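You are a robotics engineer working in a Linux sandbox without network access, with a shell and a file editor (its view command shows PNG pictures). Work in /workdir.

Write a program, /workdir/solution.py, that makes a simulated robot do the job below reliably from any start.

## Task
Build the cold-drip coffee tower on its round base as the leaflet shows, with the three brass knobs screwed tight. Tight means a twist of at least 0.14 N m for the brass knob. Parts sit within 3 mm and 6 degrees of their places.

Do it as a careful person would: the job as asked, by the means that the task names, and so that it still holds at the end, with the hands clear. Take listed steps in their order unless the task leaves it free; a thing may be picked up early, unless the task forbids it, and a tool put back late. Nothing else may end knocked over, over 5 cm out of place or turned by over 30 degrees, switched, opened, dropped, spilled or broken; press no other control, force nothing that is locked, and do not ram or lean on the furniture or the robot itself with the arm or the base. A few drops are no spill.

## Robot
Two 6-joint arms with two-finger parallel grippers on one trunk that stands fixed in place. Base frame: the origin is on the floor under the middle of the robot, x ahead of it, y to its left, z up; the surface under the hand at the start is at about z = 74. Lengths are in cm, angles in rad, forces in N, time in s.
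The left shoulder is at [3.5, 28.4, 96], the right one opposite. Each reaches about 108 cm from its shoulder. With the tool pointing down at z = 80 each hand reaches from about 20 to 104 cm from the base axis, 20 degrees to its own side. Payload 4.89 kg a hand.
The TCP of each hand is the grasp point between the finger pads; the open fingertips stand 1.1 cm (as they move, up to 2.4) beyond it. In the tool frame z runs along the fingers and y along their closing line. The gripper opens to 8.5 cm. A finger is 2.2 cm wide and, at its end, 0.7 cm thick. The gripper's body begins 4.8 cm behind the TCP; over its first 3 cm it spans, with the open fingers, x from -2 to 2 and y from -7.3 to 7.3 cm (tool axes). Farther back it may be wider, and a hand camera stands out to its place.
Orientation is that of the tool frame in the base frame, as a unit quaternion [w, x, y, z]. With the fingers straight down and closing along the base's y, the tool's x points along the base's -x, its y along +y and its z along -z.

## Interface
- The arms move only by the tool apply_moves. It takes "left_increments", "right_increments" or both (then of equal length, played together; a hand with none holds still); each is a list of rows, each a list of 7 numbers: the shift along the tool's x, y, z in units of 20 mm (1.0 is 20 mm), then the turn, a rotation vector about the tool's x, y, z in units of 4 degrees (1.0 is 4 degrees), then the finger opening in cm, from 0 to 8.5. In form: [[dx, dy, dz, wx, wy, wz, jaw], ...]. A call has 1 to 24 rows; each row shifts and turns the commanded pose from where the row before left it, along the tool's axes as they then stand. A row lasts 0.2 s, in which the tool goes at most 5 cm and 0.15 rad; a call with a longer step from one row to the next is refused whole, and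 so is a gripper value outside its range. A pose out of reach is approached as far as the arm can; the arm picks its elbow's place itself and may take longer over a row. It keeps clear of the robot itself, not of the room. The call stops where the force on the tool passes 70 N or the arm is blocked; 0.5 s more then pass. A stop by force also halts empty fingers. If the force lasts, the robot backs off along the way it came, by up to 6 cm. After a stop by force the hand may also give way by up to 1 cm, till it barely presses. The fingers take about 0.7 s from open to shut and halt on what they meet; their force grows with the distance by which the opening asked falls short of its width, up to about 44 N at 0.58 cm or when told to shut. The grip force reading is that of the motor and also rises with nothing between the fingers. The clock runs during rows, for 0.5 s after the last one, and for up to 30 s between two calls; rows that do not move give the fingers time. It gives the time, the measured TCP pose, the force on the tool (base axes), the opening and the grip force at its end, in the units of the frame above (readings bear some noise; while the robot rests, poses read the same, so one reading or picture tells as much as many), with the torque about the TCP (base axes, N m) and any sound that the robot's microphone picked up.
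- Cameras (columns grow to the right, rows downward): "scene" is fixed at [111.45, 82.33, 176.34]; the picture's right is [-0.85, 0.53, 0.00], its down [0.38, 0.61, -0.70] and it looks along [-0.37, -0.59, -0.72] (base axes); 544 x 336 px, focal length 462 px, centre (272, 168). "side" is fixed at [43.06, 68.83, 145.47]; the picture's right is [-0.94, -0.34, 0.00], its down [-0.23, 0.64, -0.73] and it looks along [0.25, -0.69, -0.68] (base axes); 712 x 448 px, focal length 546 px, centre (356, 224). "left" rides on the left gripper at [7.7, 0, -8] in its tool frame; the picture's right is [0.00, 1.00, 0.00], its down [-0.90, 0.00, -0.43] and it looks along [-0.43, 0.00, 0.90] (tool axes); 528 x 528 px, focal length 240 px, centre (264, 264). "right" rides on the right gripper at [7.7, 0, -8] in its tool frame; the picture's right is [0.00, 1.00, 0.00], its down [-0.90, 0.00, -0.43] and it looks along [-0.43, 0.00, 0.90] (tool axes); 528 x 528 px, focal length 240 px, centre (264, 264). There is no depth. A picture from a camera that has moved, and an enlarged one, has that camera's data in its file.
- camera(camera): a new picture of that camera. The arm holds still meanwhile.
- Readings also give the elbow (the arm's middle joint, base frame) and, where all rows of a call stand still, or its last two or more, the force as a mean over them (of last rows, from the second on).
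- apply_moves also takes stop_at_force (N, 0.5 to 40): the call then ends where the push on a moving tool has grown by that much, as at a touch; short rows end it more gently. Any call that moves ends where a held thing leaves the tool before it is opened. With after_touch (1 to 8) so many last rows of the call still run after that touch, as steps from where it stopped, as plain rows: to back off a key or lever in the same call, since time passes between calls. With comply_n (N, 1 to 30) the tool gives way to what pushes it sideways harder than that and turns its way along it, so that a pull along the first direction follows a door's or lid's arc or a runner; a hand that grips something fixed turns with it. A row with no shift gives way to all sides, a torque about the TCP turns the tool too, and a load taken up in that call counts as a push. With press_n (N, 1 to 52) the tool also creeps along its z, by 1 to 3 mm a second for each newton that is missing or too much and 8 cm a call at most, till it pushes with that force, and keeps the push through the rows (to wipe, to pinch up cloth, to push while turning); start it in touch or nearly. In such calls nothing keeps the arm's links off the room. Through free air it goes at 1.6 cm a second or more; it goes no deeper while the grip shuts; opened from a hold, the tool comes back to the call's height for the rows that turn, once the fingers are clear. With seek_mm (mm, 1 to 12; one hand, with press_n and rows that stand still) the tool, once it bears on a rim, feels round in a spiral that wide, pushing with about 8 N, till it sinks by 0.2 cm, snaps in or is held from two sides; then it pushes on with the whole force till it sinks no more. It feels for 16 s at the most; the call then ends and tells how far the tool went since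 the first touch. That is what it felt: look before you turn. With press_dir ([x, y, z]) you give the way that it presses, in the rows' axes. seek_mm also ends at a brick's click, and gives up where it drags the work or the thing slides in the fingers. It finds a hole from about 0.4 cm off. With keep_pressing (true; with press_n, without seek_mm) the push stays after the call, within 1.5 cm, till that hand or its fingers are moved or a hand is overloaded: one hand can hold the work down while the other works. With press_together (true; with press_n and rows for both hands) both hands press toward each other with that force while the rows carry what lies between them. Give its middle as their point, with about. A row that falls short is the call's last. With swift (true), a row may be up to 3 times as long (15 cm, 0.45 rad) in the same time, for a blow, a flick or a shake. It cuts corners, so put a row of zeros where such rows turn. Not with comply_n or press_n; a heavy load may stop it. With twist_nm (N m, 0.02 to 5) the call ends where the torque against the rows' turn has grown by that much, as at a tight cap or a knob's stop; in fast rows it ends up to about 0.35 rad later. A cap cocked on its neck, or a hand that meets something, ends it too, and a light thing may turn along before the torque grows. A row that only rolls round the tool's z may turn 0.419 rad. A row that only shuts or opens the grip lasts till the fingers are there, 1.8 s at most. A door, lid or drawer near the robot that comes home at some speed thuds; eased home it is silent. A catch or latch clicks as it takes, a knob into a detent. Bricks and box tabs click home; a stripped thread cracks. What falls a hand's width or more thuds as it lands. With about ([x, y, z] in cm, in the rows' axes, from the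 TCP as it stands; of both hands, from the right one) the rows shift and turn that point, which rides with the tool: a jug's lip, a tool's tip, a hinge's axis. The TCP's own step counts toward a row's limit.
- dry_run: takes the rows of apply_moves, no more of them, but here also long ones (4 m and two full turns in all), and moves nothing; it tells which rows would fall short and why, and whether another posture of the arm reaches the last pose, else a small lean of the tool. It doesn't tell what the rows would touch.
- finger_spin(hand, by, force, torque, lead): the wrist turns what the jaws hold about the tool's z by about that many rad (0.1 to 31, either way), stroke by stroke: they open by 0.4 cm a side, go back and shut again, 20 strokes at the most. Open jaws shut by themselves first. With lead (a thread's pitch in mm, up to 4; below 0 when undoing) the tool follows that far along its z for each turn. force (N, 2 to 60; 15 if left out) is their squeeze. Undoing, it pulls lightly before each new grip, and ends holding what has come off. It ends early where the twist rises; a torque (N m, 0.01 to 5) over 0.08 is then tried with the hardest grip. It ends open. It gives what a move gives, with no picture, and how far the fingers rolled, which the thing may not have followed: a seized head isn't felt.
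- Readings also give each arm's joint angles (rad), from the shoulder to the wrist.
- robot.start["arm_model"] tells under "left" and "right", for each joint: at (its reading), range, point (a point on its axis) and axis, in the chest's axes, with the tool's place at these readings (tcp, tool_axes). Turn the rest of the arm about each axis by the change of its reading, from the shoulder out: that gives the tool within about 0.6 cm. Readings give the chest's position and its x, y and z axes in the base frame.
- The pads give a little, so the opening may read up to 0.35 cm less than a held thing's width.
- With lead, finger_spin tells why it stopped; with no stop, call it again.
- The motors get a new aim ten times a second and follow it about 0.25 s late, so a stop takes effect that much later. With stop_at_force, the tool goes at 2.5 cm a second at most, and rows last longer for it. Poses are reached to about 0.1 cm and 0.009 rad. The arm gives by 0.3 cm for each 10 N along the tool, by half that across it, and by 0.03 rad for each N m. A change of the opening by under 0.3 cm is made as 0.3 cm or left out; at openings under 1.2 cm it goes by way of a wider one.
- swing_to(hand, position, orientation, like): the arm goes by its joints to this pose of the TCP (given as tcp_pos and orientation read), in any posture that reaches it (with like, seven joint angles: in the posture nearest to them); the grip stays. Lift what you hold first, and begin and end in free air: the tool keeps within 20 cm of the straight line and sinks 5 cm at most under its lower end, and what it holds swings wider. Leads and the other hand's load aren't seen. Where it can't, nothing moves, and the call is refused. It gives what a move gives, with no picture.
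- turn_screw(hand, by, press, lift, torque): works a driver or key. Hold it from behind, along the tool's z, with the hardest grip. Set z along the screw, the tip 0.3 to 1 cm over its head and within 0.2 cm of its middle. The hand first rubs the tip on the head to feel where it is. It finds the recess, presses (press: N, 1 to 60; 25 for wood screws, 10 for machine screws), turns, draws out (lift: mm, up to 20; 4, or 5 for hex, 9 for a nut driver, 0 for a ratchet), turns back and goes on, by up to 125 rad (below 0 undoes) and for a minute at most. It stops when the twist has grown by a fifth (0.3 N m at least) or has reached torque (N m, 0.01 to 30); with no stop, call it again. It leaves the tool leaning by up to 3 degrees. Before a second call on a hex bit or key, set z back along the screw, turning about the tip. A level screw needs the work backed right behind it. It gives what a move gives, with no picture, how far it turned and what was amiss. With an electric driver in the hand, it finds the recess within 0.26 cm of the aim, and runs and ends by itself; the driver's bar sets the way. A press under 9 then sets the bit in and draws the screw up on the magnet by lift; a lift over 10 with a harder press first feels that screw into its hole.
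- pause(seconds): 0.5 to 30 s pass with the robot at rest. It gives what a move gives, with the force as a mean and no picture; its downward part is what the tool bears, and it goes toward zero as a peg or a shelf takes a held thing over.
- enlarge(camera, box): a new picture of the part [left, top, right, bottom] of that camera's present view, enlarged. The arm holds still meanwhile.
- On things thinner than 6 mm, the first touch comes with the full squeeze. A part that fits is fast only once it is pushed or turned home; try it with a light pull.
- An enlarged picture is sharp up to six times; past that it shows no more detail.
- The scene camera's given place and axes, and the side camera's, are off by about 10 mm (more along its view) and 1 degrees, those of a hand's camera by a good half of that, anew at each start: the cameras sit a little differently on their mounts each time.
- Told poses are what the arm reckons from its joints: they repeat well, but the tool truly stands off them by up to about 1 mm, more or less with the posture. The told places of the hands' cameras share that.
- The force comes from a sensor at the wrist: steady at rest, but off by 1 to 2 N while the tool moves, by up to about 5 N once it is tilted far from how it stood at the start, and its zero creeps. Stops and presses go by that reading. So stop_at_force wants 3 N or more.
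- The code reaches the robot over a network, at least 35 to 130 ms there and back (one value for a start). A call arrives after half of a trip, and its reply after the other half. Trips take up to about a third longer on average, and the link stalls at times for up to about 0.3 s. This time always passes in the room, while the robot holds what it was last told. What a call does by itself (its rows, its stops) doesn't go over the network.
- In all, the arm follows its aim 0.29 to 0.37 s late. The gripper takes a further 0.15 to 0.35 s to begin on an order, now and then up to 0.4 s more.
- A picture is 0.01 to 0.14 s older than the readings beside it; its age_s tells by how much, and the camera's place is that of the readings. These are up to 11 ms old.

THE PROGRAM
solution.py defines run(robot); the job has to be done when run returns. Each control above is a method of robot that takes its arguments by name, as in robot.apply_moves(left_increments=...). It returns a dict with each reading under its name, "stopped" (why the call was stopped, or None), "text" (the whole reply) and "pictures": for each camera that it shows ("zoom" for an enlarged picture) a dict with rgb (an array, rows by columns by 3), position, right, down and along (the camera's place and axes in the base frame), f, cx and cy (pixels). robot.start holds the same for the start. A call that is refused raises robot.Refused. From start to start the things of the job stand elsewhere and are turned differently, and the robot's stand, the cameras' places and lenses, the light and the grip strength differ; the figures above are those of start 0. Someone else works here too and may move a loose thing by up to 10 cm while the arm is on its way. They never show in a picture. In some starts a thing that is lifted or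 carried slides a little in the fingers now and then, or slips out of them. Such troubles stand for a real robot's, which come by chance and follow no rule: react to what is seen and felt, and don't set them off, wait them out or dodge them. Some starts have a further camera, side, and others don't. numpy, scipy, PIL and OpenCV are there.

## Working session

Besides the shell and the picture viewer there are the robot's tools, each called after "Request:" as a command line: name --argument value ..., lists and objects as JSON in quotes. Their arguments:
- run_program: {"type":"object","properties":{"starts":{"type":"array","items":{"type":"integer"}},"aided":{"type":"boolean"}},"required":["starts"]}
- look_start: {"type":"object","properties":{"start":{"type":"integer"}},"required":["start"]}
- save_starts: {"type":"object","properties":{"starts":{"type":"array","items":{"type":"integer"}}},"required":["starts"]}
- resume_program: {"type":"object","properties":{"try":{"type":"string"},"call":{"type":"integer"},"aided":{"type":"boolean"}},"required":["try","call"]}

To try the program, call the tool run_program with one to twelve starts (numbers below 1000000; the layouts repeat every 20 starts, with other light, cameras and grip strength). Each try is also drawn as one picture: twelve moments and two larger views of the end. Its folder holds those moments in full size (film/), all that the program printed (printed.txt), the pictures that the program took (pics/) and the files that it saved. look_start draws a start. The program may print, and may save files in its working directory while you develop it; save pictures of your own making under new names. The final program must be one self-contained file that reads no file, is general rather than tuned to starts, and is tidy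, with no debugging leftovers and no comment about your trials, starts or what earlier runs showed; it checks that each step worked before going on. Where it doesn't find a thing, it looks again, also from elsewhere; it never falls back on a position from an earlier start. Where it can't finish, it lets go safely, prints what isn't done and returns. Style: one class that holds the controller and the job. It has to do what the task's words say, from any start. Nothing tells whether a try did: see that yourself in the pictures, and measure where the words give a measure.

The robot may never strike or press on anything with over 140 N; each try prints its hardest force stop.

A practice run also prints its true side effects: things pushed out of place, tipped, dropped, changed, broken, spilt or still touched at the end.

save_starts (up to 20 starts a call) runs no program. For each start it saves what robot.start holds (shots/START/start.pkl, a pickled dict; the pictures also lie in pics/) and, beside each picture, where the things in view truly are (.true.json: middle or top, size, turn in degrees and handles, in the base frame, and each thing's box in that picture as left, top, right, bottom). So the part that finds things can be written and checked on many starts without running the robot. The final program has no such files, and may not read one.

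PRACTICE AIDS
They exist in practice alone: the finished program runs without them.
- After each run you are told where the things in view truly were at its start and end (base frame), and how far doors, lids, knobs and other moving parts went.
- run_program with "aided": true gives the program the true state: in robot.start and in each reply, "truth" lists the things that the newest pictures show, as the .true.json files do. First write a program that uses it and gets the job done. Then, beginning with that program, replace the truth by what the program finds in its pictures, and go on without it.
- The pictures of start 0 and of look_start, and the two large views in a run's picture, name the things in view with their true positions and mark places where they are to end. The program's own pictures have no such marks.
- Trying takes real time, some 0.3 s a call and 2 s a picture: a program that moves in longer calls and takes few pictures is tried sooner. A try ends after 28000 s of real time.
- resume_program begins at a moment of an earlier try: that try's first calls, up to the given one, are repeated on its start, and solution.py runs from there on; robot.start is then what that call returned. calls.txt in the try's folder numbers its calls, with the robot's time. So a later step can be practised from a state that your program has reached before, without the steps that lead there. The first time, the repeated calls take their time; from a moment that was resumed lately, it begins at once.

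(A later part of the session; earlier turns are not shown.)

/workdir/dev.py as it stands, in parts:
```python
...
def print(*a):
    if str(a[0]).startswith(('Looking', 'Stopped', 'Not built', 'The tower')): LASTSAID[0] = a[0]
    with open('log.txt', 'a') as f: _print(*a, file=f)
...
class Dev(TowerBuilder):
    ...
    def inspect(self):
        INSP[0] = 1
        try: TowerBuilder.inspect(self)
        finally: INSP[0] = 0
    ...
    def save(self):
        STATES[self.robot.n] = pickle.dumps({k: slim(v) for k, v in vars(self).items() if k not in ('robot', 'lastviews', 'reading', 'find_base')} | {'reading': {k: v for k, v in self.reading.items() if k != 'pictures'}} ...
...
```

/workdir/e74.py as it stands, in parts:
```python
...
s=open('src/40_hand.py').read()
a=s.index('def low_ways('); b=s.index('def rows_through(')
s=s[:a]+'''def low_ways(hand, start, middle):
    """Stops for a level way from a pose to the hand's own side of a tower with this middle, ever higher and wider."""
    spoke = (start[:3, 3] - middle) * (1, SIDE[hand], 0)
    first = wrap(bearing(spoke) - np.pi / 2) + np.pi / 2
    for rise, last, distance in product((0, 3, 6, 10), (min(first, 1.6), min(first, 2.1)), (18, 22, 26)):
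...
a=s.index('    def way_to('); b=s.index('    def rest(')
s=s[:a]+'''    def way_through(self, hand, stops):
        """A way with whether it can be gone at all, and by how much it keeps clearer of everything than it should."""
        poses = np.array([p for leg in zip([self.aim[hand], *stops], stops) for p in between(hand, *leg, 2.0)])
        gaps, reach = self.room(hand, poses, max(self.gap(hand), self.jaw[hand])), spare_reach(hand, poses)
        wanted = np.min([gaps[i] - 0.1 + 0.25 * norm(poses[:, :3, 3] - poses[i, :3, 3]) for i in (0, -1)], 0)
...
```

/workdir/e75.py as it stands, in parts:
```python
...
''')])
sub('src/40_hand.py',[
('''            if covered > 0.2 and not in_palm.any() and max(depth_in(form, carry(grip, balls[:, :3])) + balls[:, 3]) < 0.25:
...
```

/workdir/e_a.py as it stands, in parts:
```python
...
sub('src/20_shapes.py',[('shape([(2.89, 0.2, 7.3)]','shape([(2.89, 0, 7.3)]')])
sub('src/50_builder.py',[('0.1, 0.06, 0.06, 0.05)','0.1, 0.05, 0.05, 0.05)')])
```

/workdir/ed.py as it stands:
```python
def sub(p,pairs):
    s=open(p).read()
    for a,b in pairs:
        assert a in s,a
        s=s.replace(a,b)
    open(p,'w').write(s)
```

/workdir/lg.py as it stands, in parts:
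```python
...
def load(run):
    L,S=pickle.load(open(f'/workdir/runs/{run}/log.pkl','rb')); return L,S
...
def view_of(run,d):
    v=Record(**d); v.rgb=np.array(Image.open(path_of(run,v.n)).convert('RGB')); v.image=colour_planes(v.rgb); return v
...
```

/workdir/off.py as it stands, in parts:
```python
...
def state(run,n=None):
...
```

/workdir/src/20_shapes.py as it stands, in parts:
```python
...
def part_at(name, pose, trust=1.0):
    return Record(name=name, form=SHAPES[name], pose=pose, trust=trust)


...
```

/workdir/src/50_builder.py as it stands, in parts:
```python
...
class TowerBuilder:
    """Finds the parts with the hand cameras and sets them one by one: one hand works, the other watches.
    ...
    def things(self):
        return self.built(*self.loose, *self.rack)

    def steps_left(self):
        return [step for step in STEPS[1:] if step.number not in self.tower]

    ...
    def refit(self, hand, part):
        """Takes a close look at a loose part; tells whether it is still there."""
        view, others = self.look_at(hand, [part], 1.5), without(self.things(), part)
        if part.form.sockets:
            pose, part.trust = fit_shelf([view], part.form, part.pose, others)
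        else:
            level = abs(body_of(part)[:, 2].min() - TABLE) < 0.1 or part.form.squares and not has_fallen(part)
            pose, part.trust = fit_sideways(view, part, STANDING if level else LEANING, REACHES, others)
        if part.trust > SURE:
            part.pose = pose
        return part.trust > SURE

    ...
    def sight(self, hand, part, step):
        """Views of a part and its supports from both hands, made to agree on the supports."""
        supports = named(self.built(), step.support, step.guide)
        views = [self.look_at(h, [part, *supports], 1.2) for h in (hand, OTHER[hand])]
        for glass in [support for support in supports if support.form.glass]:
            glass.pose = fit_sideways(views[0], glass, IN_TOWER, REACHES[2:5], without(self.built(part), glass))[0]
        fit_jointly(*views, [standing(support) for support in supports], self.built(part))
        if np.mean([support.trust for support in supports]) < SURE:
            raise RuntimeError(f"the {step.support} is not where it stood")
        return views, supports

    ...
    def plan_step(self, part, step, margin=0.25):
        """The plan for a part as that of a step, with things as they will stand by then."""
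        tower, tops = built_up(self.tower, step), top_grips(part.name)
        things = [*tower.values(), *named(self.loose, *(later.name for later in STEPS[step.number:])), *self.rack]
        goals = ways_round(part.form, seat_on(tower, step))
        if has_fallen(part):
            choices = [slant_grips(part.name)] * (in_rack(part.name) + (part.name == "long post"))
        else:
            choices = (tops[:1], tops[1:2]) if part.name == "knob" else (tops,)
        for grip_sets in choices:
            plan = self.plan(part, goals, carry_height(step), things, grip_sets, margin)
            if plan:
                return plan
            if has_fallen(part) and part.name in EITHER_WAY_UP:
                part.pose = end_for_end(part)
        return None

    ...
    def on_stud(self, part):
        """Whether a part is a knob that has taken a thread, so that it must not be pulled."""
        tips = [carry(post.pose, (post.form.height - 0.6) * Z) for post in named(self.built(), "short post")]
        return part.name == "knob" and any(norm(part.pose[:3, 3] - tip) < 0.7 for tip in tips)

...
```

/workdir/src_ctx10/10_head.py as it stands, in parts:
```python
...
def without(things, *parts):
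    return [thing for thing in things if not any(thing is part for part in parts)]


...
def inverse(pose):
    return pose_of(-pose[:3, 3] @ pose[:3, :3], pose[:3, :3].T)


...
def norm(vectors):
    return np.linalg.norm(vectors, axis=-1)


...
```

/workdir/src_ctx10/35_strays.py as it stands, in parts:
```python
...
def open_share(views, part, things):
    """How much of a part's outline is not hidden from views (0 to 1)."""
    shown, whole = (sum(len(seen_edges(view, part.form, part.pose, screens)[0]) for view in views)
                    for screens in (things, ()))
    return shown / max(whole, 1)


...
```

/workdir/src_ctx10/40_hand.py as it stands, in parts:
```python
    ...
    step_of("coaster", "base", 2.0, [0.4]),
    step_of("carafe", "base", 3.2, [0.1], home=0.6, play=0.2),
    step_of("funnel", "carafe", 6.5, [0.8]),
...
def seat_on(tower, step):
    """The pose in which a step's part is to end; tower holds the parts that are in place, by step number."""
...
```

```bash
cd /workdir && ls runs/032_start449 runs/032_start449/film | head -30; grep -n "REACHES =" -A1 src/*.py; grep -n "def fit_sideways" -A14 src/30_vision.py; grep -n "def fit_jointly" -A32 src/30_vision.py; python3 lg.py 032_start449 297 298 353 356 374 375
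```

```text
runs/032_start449:
calls.txt
film
film.png
log.pkl
log.txt
pics
printed.txt
solution.py

runs/032_start449/film:
00_0s.png
01_51s.png
02_103s.png
03_169s.png
04_264s.png
05_371s.png
06_546s.png
07_716s.png
08_883s.png
09_1097s.png
10_1283s.png
11_1546s.png
src/30_vision.py:10:REACHES = (0.6, 0.4, 0.25, 0.15, 0.1, 0.1)  # how far from a part's edges a fit looks, round after round
src/30_vision.py-11-FAINT = 0.08                                # the step in a picture that counts as half an edge
158:def fit_sideways(view, part, prior, reaches, screens):
159-    """The best of the fits from a part's pose and from either side, as one flank is easily taken for another."""
160-    poses = [shifted(part.pose, way * reaches[0] * view.pose[:3, 0] * (1, 1, 0)) for way in (0, -1.2, 1.2)]
161-    fits = [fit([view], part.form, pose, prior, reaches, screens=screens) for pose in poses]
162-    return best_fit([*fits, fit([view], part.form, best_fit(fits)[0], prior, reaches, screens=screens)])
163-
164-
165-def fit_shelf(views, form, pose, screens):
166-    """Fits a shelf, again and again from poses turned a little each way, as its edges are easily mixed up."""
167-    fits = [fit(views, form, pose, PROPPED, screens=screens)]
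168-    for _ in range(5):
169-        pose, quality = best_fit(fits)
170-        if quality < 0.88:
171-            fits += [fit(views, form, pose @ pose_of(axes=turn(nudge)), PROPPED, screens=screens)
172-                     for nudge in ball_round(0, 0.08)]
176:def fit_jointly(own, side, unknowns, screens, reaches=(0.4, 0.3, 0.2, 0.15, 0.1)):
177-    """Fits parts to two views at once, and with them how far the side view's arm is off from the other.
178-
179-    Each unknown is a part, a prior and the frame of that prior. The parts' poses and trusts are updated.
180-    """
181-    parts, priors, frames = zip(*unknowns)
182-    priors, frames = np.concatenate([*priors, ARM_TO_ARM]), [*frames, pose_of(own.tool[:3, 3])]
183-    drift = np.zeros(len(priors))
184-    for reach in reaches:
185-        found = []
186-        for (index, part), view in product(enumerate(parts), (own, side)):
187-            points, across, offsets, weights = edge_equations(view, part.form, part.pose, reach, without(screens, part))
188-            rows = np.zeros((len(points), len(frames), 6))
189-            rows[:, index] = motion_rows(points, across, frames[index])
190-            rows[:, -1] = -motion_rows(points, across, frames[-1]) * (view is side)
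191-            found.append((rows.reshape(-1, len(priors)), offsets, weights, np.full(len(points), index)))
192-        rows, offsets, weights, owners = (np.concatenate(column) for column in zip(*found))
193-        step = robust_step(rows, offsets, weights, 0.4 * reach, priors, drift)
194-        for thing, frame, nudge in zip([*parts, side], frames, step.reshape(-1, 6)):
195-            thing.pose = nudged(thing.pose, nudge, frame)
196-        drift += step
197-    matched = weights * (np.abs(offsets - rows @ step) < 0.07)
198-    for index, part in enumerate(parts):
199-        part.trust = matched[owners == index].sum() / max(np.sum(owners == index), 12)
200-
201-
202-def slid_poses(views, part, pads, screens, count):
203-    """The poses to which a part has most likely slid and swung between the pads of a gripper."""
204-    slides = np.array([(x, 0, z) for x, z in product(np.arange(-1.5, 1.51, 0.1), repeat=2)]) @ pads[:3, :3].T
205-    slides = slides[slides[:, 2] < 0.45]
206-    swings = np.arange(-0.4, 0.4, 0.12 / max(part.form.height, 2 * part.form.radius))
207-    moves = [pads @ pose_of(axes=turn(Y * swing)) @ inverse(pads) for swing in swings]
208-    scores = np.zeros((len(moves), len(slides)))
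```

View /workdir/v/a.png

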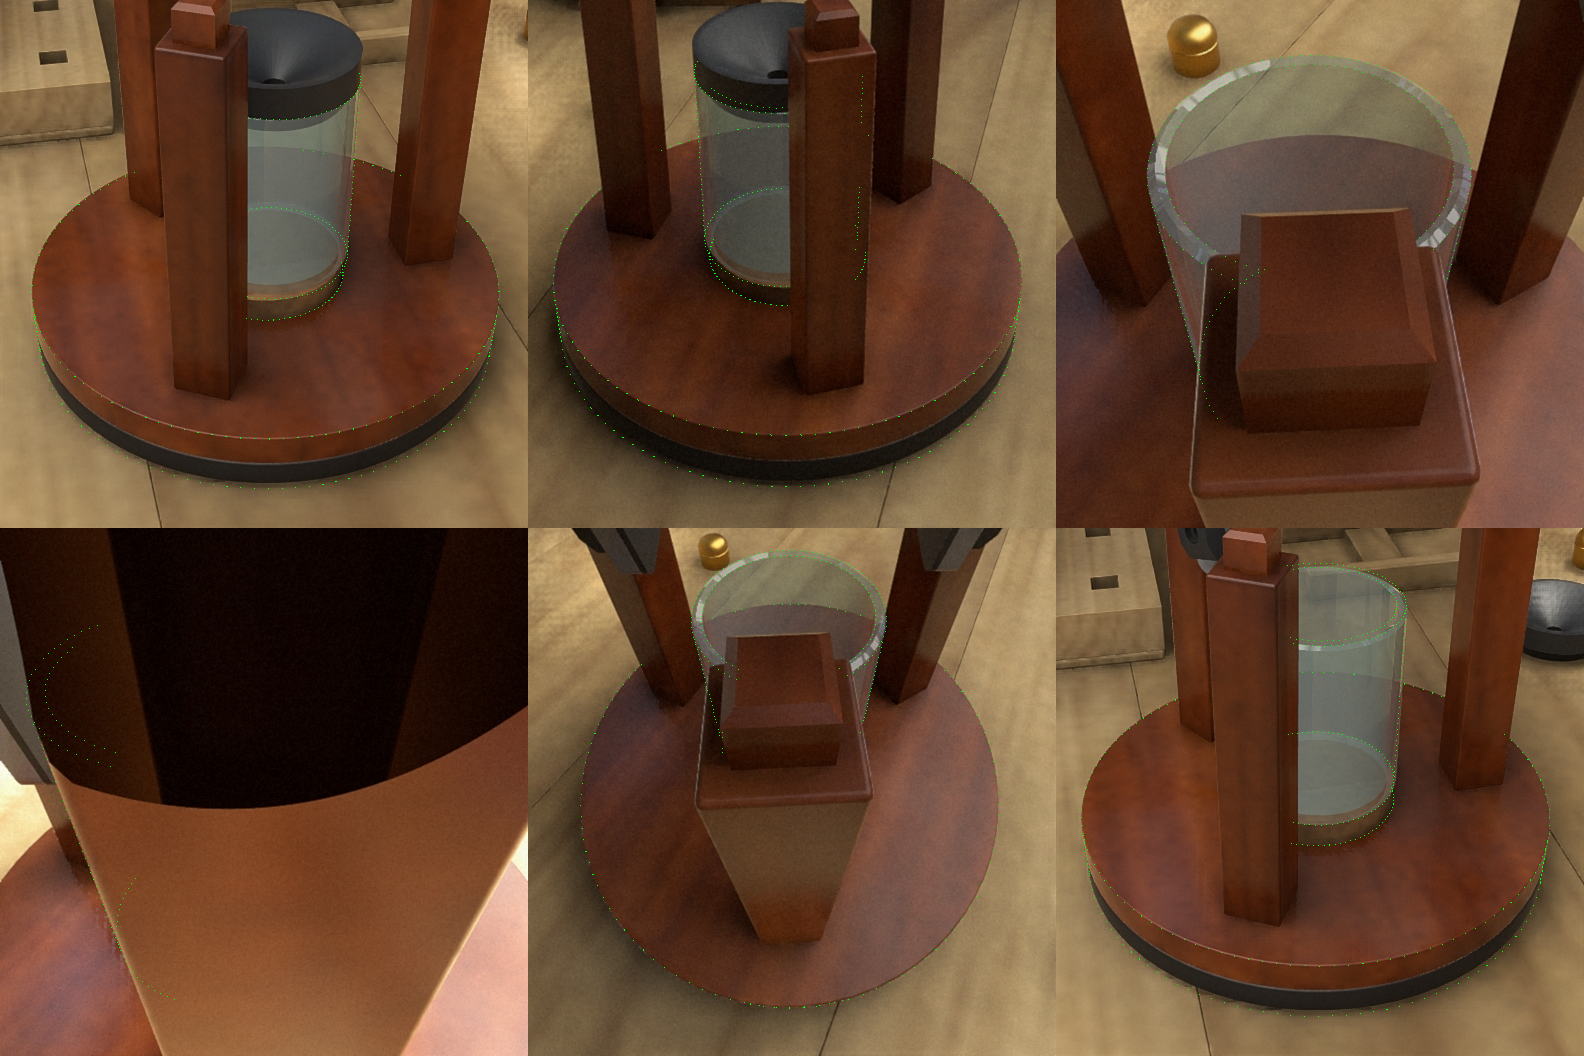

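```bash
cd /workdir && grep -n "def best_fit" -A6 src/30_vision.py; grep -n "def seen_edges" -A22 src/30_vision.py; cat > t123.py <<'E'
from off import *
import glob,os,sys
side=int(sys.argv[1])
class R(TowerBuilder):
    def watch(s,*a): pass
    def look_at(s,hand,parts,border):
        d=s.queue.pop(0); assert d['hand']==hand; v=view_of(s.run_,d); v.pose=v.told@s.mount[hand]; return v
    def check(s,hand,part,step):
        TowerBuilder.check(s,hand,part,step); e=inverse(seat_on(s.tower,step))@part.pose
        if part.name not in('long post','short post'): s.out.append('%s %.1f/%.1f q%.2f%s'%(part.name[-6:],10*norm(e[:2,3]),10*e[2,3],part.trust,'' if step.number in s.tower else ' REJ'))
        s.tower[step.number]=part
if not side: dv.fit_sideways=lambda v,p,*a:(p.pose,1)
for d in sorted(glob.glob('runs/03[02]_start*')):
    run=os.path.basename(d); L,S=load(run); done=set(); out=[]
    for n in sorted(S):
        b,_=state(run,n); k=b.steps_left()[0].number
        if k in (7,14) and k not in done:
            done.add(k); b.__class__=R; b.run_=run; b.out=out; b.queue=[e[1] for e in L if e[0]=='view' and e[1]['n']>n]
            try: b.inspect()
            except Exception as x: out.append(repr(x))
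    print(run[-3:],' | '.join(out),flush=True)
E
(python3 t123.py 0 > /tmp/a0.txt &  python3 t123.py 1 > /tmp/a1.txt; wait); cat /tmp/a0.txt; echo; cat /tmp/a1.txt | awk -F'|' '{print substr($1,1,4) $2 $4}' | paste - -
```

```text
154:def best_fit(fits):
155-    return max(fits, key=lambda result: result[1])
156-
157-
158-def fit_sideways(view, part, prior, reaches, screens):
159-    """The best of the fits from a part's pose and from either side, as one flank is easily taken for another."""
160-    poses = [shifted(part.pose, way * reaches[0] * view.pose[:3, 0] * (1, 1, 0)) for way in (0, -1.2, 1.2)]
71:def seen_edges(view, form, pose, screens=()):
72-    """The edge points of a part that a view shows, with their directions along and across the edge."""
73-    eye = view.pose[:3, 3]
74-    points, along = outline(form, carry(inverse(pose), eye))
75-    points, along = carry(pose, points), along @ pose[:3, :3].T
76-    across = np.cross(unit(points - eye), along)
77-    keep = (norm(across) > 0.2) & ~behind_fingers(view, points) & ~behind_other_arm(view, points)
78-    for screen in screens:
79-        if norm(screen.pose[:3, 3] - pose[:3, 3]) < 30:
80-            lines = carry(inverse(screen.pose), sight_lines(points[keep], eye))
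81-            within_glass = screen.form.glass & (norm(lines[:, 0, :2]) < screen.form.radius)
82-            keep[keep] = within_glass | (depth_in(screen.form, lines).max(1) < 0.03)
83-    return points[keep], along[keep], unit(across[keep])
84-
85-
86-def find_edges(view, points, along, across, reach):
87-    """For each model point, the offset of the best edge across it within reach, and its strength (0 to 1)."""
88-    pixel = norm(points - view.pose[:3, 3]).mean() / view.f
89-    reach = max(reach, 1.5 * pixel)
90-    step = max(0.6 * pixel, reach / 16)
91-    count = int(np.ceil(reach / step))
92-    offsets = np.arange(-count - 3, count + 4) * step
93-    line = points[:, None] + offsets[:, None] * across[:, None]
427 carafe 0.7/0.7 q0.60 | funnel 0.6/0.2 q0.65 | linder 1.1/0.5 q0.67 | basket 1.4/0.0 q0.57 | r disk 0.8/0.8 q0.88
428 carafe 0.9/0.5 q0.74 | funnel 0.7/0.1 q0.57 | linder 0.5/0.5 q0.64 | basket 1.1/-0.2 q0.53 | r disk 0.4/0.9 q0.84
429 carafe 1.4/0.9 q0.52 | funnel 0.3/-0.0 q0.61 | linder 0.2/0.5 q0.65 | basket 0.7/-0.0 q0.54 | r disk 0.1/0.8 q0.86
430 carafe 0.3/0.4 q0.68 | funnel 0.5/-0.0 q0.59 | linder 0.6/0.5 q0.58 | basket 0.8/0.0 q0.60 | r disk 0.5/0.8 q0.89
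431 carafe 0.5/0.5 q0.40 | funnel 0.2/-0.0 q0.65 | linder 1.4/0.4 q0.61 | basket 1.1/-0.1 q0.64 | r disk 0.0/0.9 q0.81
432 carafe 0.6/0.5 q0.42 | funnel 0.7/0.2 q0.64 | linder 0.4/0.5 q0.69 | basket 1.0/-0.2 q0.57 | r disk 0.5/0.7 q0.90
433 carafe 0.3/0.6 q0.79 | funnel 0.4/0.1 q0.65 | linder 0.9/0.5 q0.71 | basket 0.9/-0.1 q0.63 | r disk 0.4/0.7 q0.90
434 carafe 0.8/0.7 q0.61 | funnel 0.5/0.1 q0.61 | linder 0.4/0.5 q0.67 | basket 1.1/-2.3 q0.56 | r disk 0.3/0.9 q0.90
435 carafe 1.0/0.8 q0.55 | funnel 0.5/-0.0 q0.68 | linder 0.2/0.5 q0.70 | basket 1.0/-0.2 q0.56 | r disk 0.3/0.8 q0.89
436 carafe 2.1/0.8 q0.58 REJ | funnel 0.4/-0.1 q0.56 | AssertionError() | linder 1.1/0.6 q0.58 | basket 1.3/-0.1 q0.58 | r disk 0.4/0.7 q0.89
439 carafe 0.7/0.4 q0.66 | funnel 0.7/0.3 q0.58 | linder 0.5/0.5 q0.64 | basket 0.9/-0.2 q0.55 | r disk 0.5/0.9 q0.87
441 carafe 0.5/0.9 q0.54 | funnel 0.5/0.4 q0.61 | linder 0.4/0.5 q0.60 | basket 0.5/0.2 q0.58 | r disk 0.5/0.7 q0.87
437 carafe 0.7/0.7 q0.48 | funnel 0.3/0.1 q0.67 | linder 0.2/0.6 q0.69 | basket 0.9/-0.2 q0.57 | r disk 0.2/0.8 q0.89
438 carafe 0.9/0.7 q0.68 | funnel 0.5/0.3 q0.56 | linder 0.7/0.5 q0.59 | basket 1.0/-0.1 q0.61 | r disk 0.2/0.8 q0.89
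440 carafe 0.4/0.7 q0.58 | funnel 1.2/0.7 q0.65 | linder 0.9/0.5 q0.71 | basket 0.8/-0.0 q0.56 | r disk 0.7/0.8 q0.88
442 carafe 0.9/0.8 q0.51 | funnel 0.5/0.1 q0.67 | linder 0.1/0.5 q0.61 | basket 1.2/-0.0 q0.61 | r disk 0.3/0.8 q0.90
443 carafe 0.5/0.5 q0.63 | funnel 0.8/0.6 q0.59 | linder 1.6/0.5 q0.55 | basket 0.9/-0.1 q0.54 | r disk 0.4/0.9 q0.88
444 carafe 0.9/0.7 q0.65 | funnel 0.6/0.1 q0.59 | linder 0.5/0.6 q0.67 | basket 0.2/0.1 q0.54 | r disk 0.2/0.8 q0.84
445 carafe 0.9/0.5 q0.54 | funnel 0.3/0.5 q0.61 | linder 0.5/0.6 q0.67 | basket 0.5/-0.3 q0.56 | r disk 0.2/0.8 q0.86
446 carafe 0.2/0.5 q0.65 | funnel 0.4/0.1 q0.59 | linder 0.6/0.5 q0.65 | basket 1.8/-0.4 q0.61 | r disk 0.6/0.8 q0.87
447 carafe 0.3/0.9 q0.58 | funnel 0.5/0.1 q0.67 | linder 0.9/0.4 q0.69 | basket 0.4/0.1 q0.58 | r disk 0.3/0.8 q0.88
448 carafe 0.9/0.7 q0.80 | funnel 0.4/-0.0 q0.67 | linder 0.7/0.6 q0.65 | basket 1.0/-0.2 q0.56 | r disk 0.4/0.8 q0.88
449 carafe 2.3/0.2 q0.42 REJ | funnel 0.8/0.1 q0.60 | AssertionError() | linder 0.9/0.4 q0.66 | basket 0.2/-0.3 q0.50 | r disk 0.5/0.8 q0.88
450 carafe 0.3/0.4 q0.61 | funnel 0.6/-0.1 q0.54 | linder 0.4/0.6 q0.62 | basket 0.4/-0.5 q0.51 | r disk 0.8/0.7 q0.90

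427  funnel 0.6/0.2 q0.65  basket 1.4/0.0 q0.57 	428  funnel 0.6/0.1 q0.58  basket 1.1/-0.2 q0.53 
429  funnel 0.3/-0.0 q0.61  basket 0.4/0.0 q0.54 	430  funnel 0.5/-0.0 q0.60  basket 0.7/0.1 q0.59 
431  funnel 0.1/-0.1 q0.63  basket 1.1/-0.1 q0.64 	432  funnel 0.7/0.2 q0.64  basket 1.1/-1.6 q0.56 
433  funnel 0.4/0.1 q0.65  basket 1.2/-2.3 q0.60 	434  funnel 0.5/0.1 q0.61  basket 1.1/-2.4 q0.56 
435  funnel 0.6/0.1 q0.66  basket 1.0/-0.2 q0.56 	436  funnel 0.4/-0.1 q0.56  linder 1.1/0.6 q0.58 
439  funnel 0.7/0.3 q0.58  basket 0.9/-0.2 q0.56 	441  funnel 0.5/0.4 q0.61  basket 0.7/0.1 q0.58 
437  funnel 0.3/0.1 q0.67  basket 0.9/-0.3 q0.59 	438  funnel 0.5/0.2 q0.56  basket 1.0/-0.1 q0.61 
440  funnel 5.6/0.2 q0.70 REJ  basket 1.4/-2.3 q0.55 	442  funnel 0.5/0.1 q0.67  basket 1.3/-0.1 q0.59 
443  funnel 0.7/0.5 q0.59  basket 0.8/-0.1 q0.54 	444  funnel 0.6/0.1 q0.60  basket 0.2/0.1 q0.54 
445  funnel 0.3/0.5 q0.61  basket 0.5/-0.3 q0.55 	446  funnel 0.4/0.1 q0.59  basket 1.8/-0.4 q0.61 
447  funnel 0.5/0.1 q0.67  basket 0.6/0.0 q0.57 	448  funnel 0.4/-0.0 q0.67  basket 0.9/-0.2 q0.56 
449  funnel 2.0/0.7 q0.48  linder 0.9/0.4 q0.66 	450  funnel 0.6/-0.1 q0.54  basket 0.6/-0.4 q0.52 
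```

```bash
cd /workdir && cat > t124.py <<'E'
from off import *
import glob,os,sys,collections
G=collections.defaultdict(list)
for d in sorted(glob.glob('runs/03[02]_start*')):
    run=os.path.basename(d); L,S=load(run)
    for e in L:
        if e[0]=='fit' and len(e[1])==1 and e[5] is not None and len(e[6])==0 and e[2]!='base':
            v=Record(**e[1][0]); G[e[2]].append((round(open_share([v],part_at(e[2],e[3]),[part_at(*t) for t in e[8]]),2),run[-3:],v.n))
for k,v in G.items(): print(k,sorted(v)[:5])
E
python3 t124.py; awk '/^== knob/{on=1} /^== flask/{on=0} on' runs/032_start447/log.txt | grep -av "joint" | sed 's/  */ /g' | cut -c1-130 | grep -a "==\|CAUGHT\|SLID\|CHECK\|finger" | head -30
```

```text
knob [(0.8, '431', 923), (1.0, '427', 68), (1.0, '427', 71), (1.0, '427', 540), (1.0, '427', 543)]
coaster [(0.56, '427', 104), (0.59, '447', 91), (0.63, '427', 101), (0.64, '447', 88), (1.0, '428', 232)]
carafe [(0.0, '436', 295), (0.14, '449', 356), (0.21, '440', 424), (0.66, '449', 353), (0.7, '440', 421)]
funnel [(0.66, '436', 259), (0.76, '440', 388), (0.84, '449', 320), (1.0, '427', 153), (1.0, '427', 156)]
long post [(0.69, '445', 133), (0.7, '445', 157), (0.78, '432', 170), (0.79, '443', 178), (0.81, '436', 189)]
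brew cylinder [(1.0, '427', 308), (1.0, '427', 311), (1.0, '428', 437), (1.0, '428', 440), (1.0, '429', 384)]
basket [(1.0, '427', 338), (1.0, '427', 341), (1.0, '428', 467), (1.0, '428', 470), (1.0, '429', 409)]
shower disk [(1.0, '427', 369), (1.0, '427', 372), (1.0, '428', 499), (1.0, '428', 502), (1.0, '429', 440)]
short post [(0.6, '446', 450), (0.69, '428', 559), (0.72, '434', 501), (0.74, '448', 827), (0.81, '445', 374)]
flask [(1.0, '427', 699), (1.0, '427', 702), (1.0, '428', 823), (1.0, '428', 826), (1.0, '429', 771)]
valve stem [(0.8, '428', 856), (0.8, '448', 1105), (0.81, '432', 842), (0.81, '434', 942), (0.81, '443', 931)]
flask lid [(1.0, '427', 767), (1.0, '427', 770), (1.0, '428', 889), (1.0, '428', 892), (1.0, '429', 840)]
== knob #50 t87 cpu27 right grade 16.0 pick [ 75.6 -15.3 76.7] lean [-0. -0.] yaw 0 goal [ 62.5 -14.8 74.3] axis [0. 0. 1.] lean [
== coaster #85 t131 cpu31 left grade 14.3 pick [94.3 19.3 76.5] lean [ 0. -8.] yaw -40 goal [74.5 3.7 76. ] axis [0. 0. 1.] lean [
 SLID hand coaster q0.90 mm[ 2.6 0. -1.3] r[ 0. 0.6 -0. ]
 CHECK coaster q0.90 mm[0.2 0.49 0.6 ] lean 0.0 
== carafe #109 t159 cpu33 right grade 17.3 pick [ 54. -22.7 80.6] lean [ 0. -0.] yaw 20 goal [74.4 3.6 77.2] axis [-0. 0. 1.] lean
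 CHECK carafe q0.74 mm[0.34 0.28 0.67] lean 0.0 
== funnel #133 t188 cpu35 right grade 15.8 pick [ 56.8 -11.9 76.9] lean [ 0. -0.] yaw -40 goal [74.4 3.7 83.8] axis [0. 0. 1.] lea
 SLID hand funnel q0.80 mm[ 1.7 0.3 -2.6] r[0. 0.3 0. ]
 CHECK funnel q0.79 mm[ 0.48 -0.16 0.18] lean 0.0 
== long post #161 t224 cpu37 left grade 15.6 pick [63.8 31.3 89. ] lean [0. 0.] yaw -9 goal [71.9 9.3 75.4] axis [-0. -0. 1.] lean
 over seat 1.04 CAUGHT long post
 CHECK long post q0.80 mm[-0.04 -0.24 0.84] lean 0.0 
== long post #195 t270 cpu42 left grade 15.3 pick [62.8 25.3 89. ] lean [0. 0.] yaw -9 goal [70.9 -1.3 75.3] axis [-0. -0. 1.] lea
 CHECK long post q0.84 mm[ 0.29 -0.43 0.88] lean 0.0 
== long post #221 t305 cpu46 left grade 17.4 pick [61.9 19.4 89. ] lean [0. 0.] yaw -9 goal [80.7 3.1 75.3] axis [-0. 0. 1.] lean 
 CHECK long post q0.77 mm[-0.11 -0.13 0.78] lean 0.0 
== middle shelf #264 t354 cpu52 left grade 17.3 pick [86.4 22.1 77.8] lean [-1. 3.] yaw -14 goal [74.5 3.7 88.9] axis [0. 0. 1.] l
 CHECK middle shelf q0.85 mm[0.14 0.2 1.34] lean 0.0 
== brew cylinder #292 t390 cpu58 left grade 17.4 pick [56.8 -2.7 82. ] lean [0. 0.] yaw -20 goal [74.5 3.6 86.8] axis [0. 0. 1.] l
 CHECK brew cylinder q0.59 mm[-0.05 -0.76 0.84] lean 0.0 
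== basket #319 t432 cpu63 right grade 16.5 pick [ 55.7 -32. 80.9] lean [-0. 0.] yaw -0 goal [74.5 3.7 90. ] axis [0. 0. 1.] lean [
 CHECK basket q0.83 mm[ 0.23 -0.2 -0.15] lean 0.0 
== shower disk #350 t480 cpu67 right grade 16.5 pick [ 63.2 -40.6 77. ] lean [0. 0.] yaw 0 goal [74.6 3.7 95.9] axis [0. 0. 1.] le
 CHECK shower disk q0.88 mm[ 0.01 -0.06 0.61] lean 0.0 
== short post #378 t519 cpu69 left grade 16.7 pick [55.9 20.4 86.3] lean [0. 0.] yaw -99 goal [68.3 4.3 89.3] axis [-0. 0. 1.] lea
 CHECK short post q0.76 mm[0.19 0.18 0.33] lean 0.0 
== short post #405 t556 cpu74 left grade 15.4 pick [56.9 26.3 86.3] lean [0. 0.] yaw -99 goal [77. -2. 89.3] axis [-0. 0. 1.] lean
 CHECK short post q0.70 mm[-0.44 0.29 0.59] lean 0.0 
== short post #434 t598 cpu78 left grade 15.9 pick [57.9 32.2 86.3] lean [0. 0.] yaw -9 goal [78.1 8.7 89.4] axis [-0. 0. 1.] lean
 SLID hand short post q0.89 mm[ 1.4 -0.1 -2.3] r[-0. 0. -0.]
```

```bash
cd /workdir && cat > e1.py <<'E'
from ed import sub
sub('src/50_builder.py',[
('''        """Takes a close look at a loose part; tells whether it is still there."""
        view, others = self.look_at(hand, [part], 1.5), without(self.things(), part)
''','''        """Takes a close look at a loose part; tells whether it is still there, as far as can be seen."""
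        view, others = self.look_at(hand, [part], 1.5), without(self.things(), part)
        if open_share([view], part, others) < 0.35:
            return True
'''),
('''        for glass in [support for support in supports if support.form.glass]:
''','''        for glass in [support for support in supports if support.form.glass and self.held[hand]]:
'''),
])
sub('src/40_hand.py',[('play=0.2)','play=0.27)')])
E
python3 e1.py; for s in 447 438; do awk '/CHECK top shelf/{on=1} /^== flask/{on=0} on' runs/032_start$s/log.txt | grep -av "joint" | sed 's/  */ /g' | cut -c1-175 | grep -a "==\|CAUGHT\|SLID\|CHECK\|finger" | head -30; done
```

```text
 CHECK top shelf q0.89 mm[0.2 0.03 0.35] lean 0.0 
== knob #517 t708 cpu99 left grade 15.8 pick [55.4 6.6 76.7] lean [-0. -0.] yaw -20 goal [ 68.3 4.3 101.3] axis [0. 0. 1.] lean [0. 0.] yaw -86
 SLID hand knob q0.81 mm[-0.2 0.1 -2.1] r[ 0. -8. 0.]
 over seat 1.16 CAUGHT knob
 over seat 1.17 CAUGHT knob
 over seat 1.14 CAUGHT knob
 over seat 1.17 CAUGHT knob
 over seat 1.12 CAUGHT knob
 over seat 1.12 CAUGHT knob
 #648 finger {'hand': 'left', 'by': 12.0, 'force': 15.0, 'torque': 0.2, 'lead': 1.0} z104.09 F[0.1, -0.3, 0.5] gap3.19 the twist at the w fingers rolled: 3.473 | strokes: 4 | 
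 CHECK knob q0.75 mm[-0.05 0.2 0.43] lean 0.0 
== knob #654 t1032 cpu113 right grade 14.4 pick [61.3 5.3 76.7] lean [-0. 0.] yaw 40 goal [ 77. -2. 101.4] axis [-0. 0. 1.] lean [-0. 0.] yaw 74
 #716 finger {'hand': 'right', 'by': 12.0, 'force': 15.0, 'torque': 0.2, 'lead': 1.0} z104.01 F[-0.6, 0.0, 0.4] gap3.19 the twist at the w fingers rolled: 0.733 | strokes: 2 |
 CHECK knob q0.68 mm[0.15 0.36 0.19] lean 0.0 
== knob #722 t1291 cpu117 left grade 14.0 pick [ 62.1 -14.6 76.9] lean [-0. -8.] yaw -20 goal [ 78.1 8.7 101.3] axis [-0. 0. 1.] lean [ 0. -8.] yaw -86
 #814 finger {'hand': 'left', 'by': 12.0, 'force': 15.0, 'torque': 0.2, 'lead': 1.0} z104.10 F[-0.9, -0.9, -0.3] gap3.12 the twist at the w fingers rolled: 0.157 | strokes: 2 
 CHECK knob q0.61 mm[ 0.09 -0.6 -0.19] lean 0.0 
 CHECK top shelf q0.84 mm[-0.12 0.24 0.85] lean 0.0 
== knob #575 t847 cpu114 left grade 15.3 pick [75.7 11.2 76.7] lean [-0. -0.] yaw -60 goal [ 75.5 2.6 101.3] axis [0. 0. 1.] lean [0. 0.] yaw -91
 SLID hand knob q0.86 mm[ 0.4 0.2 -2.5] r[ 0. -4.7 0. ]
 over seat 1.09 CAUGHT knob
 over seat 1.07 CAUGHT knob
 #660 finger {'hand': 'left', 'by': 12.0, 'force': 15.0, 'torque': 0.2, 'lead': 1.0} z104.11 F[0.3, 0.0, 0.4] gap3.07 the twist at the w fingers rolled: 0.803 | strokes: 2 | s
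 CHECK knob q0.68 mm[-0.47 -0.34 -0.51] lean 0.0 
== knob #664 t1113 cpu119 left grade 15.0 pick [48.7 19.8 76.7] lean [ 0. -0.] yaw 0 goal [ 67.2 -4. 101.4] axis [-0. 0. 1.] lean [ 0. -0.] yaw -91
 SLID hand knob q0.90 mm[ 0.8 0.2 -2.5] r[-0. -1.5 0. ]
 #733 finger {'hand': 'left', 'by': 12.0, 'force': 15.0, 'torque': 0.2, 'lead': 1.0} z104.09 F[0.2, 0.5, 1.1] gap3.07 the twist at the w fingers rolled: 0.803 | strokes: 2 | s
 CHECK knob q0.76 mm[-0.03 0.31 0.3 ] lean 0.0 
== knob #739 t1380 cpu122 right grade 14.9 pick [54.7 7.7 76.7] lean [-0. 0.] yaw 100 goal [ 77.2 -7.9 101.3] axis [-0. 0. 1.] lean [-0. 0.] yaw 89
 SLID hand knob q0.85 mm[ 1.2 -0.2 -1.8] r[ 0. -2.2 -0. ]
 #804 finger {'hand': 'right', 'by': 12.0, 'force': 15.0, 'torque': 0.2, 'lead': 1.0} z104.12 F[-0.3, 0.1, 2.2] gap3.19 the twist at the w fingers rolled: 0.541 | strokes: 2 |
 CHECK knob q0.68 mm[0.17 0.14 0.32] lean 0.0 
```

```bash
cd /workdir && cat > ends.py <<'E'
import sys,glob,os
from PIL import Image,ImageDraw
ds=sorted(glob.glob(f'runs/{sys.argv[1]}_start*')); W=330
out=Image.new('RGB',(W*6,W*((2*len(ds)+5)//6)))
for i,d in enumerate(ds):
    fs=sorted(glob.glob(d+'/pics/*_zoom.png'),key=lambda f:int(os.path.basename(f).split('_')[0]))
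    for j,f in enumerate((fs[-6],fs[-1])):
        im=Image.open(f).convert('RGB').rotate(180).resize((W,W)); ImageDraw.Draw(im).text((4,4),d[-3:],fill=(255,255,0)); k=2*i+j
        out.paste(im,(W*(k%6),W*(k//6)))
out.save('v/a.png')
E
python3 ends.py 032
```

```text
(no output)
```

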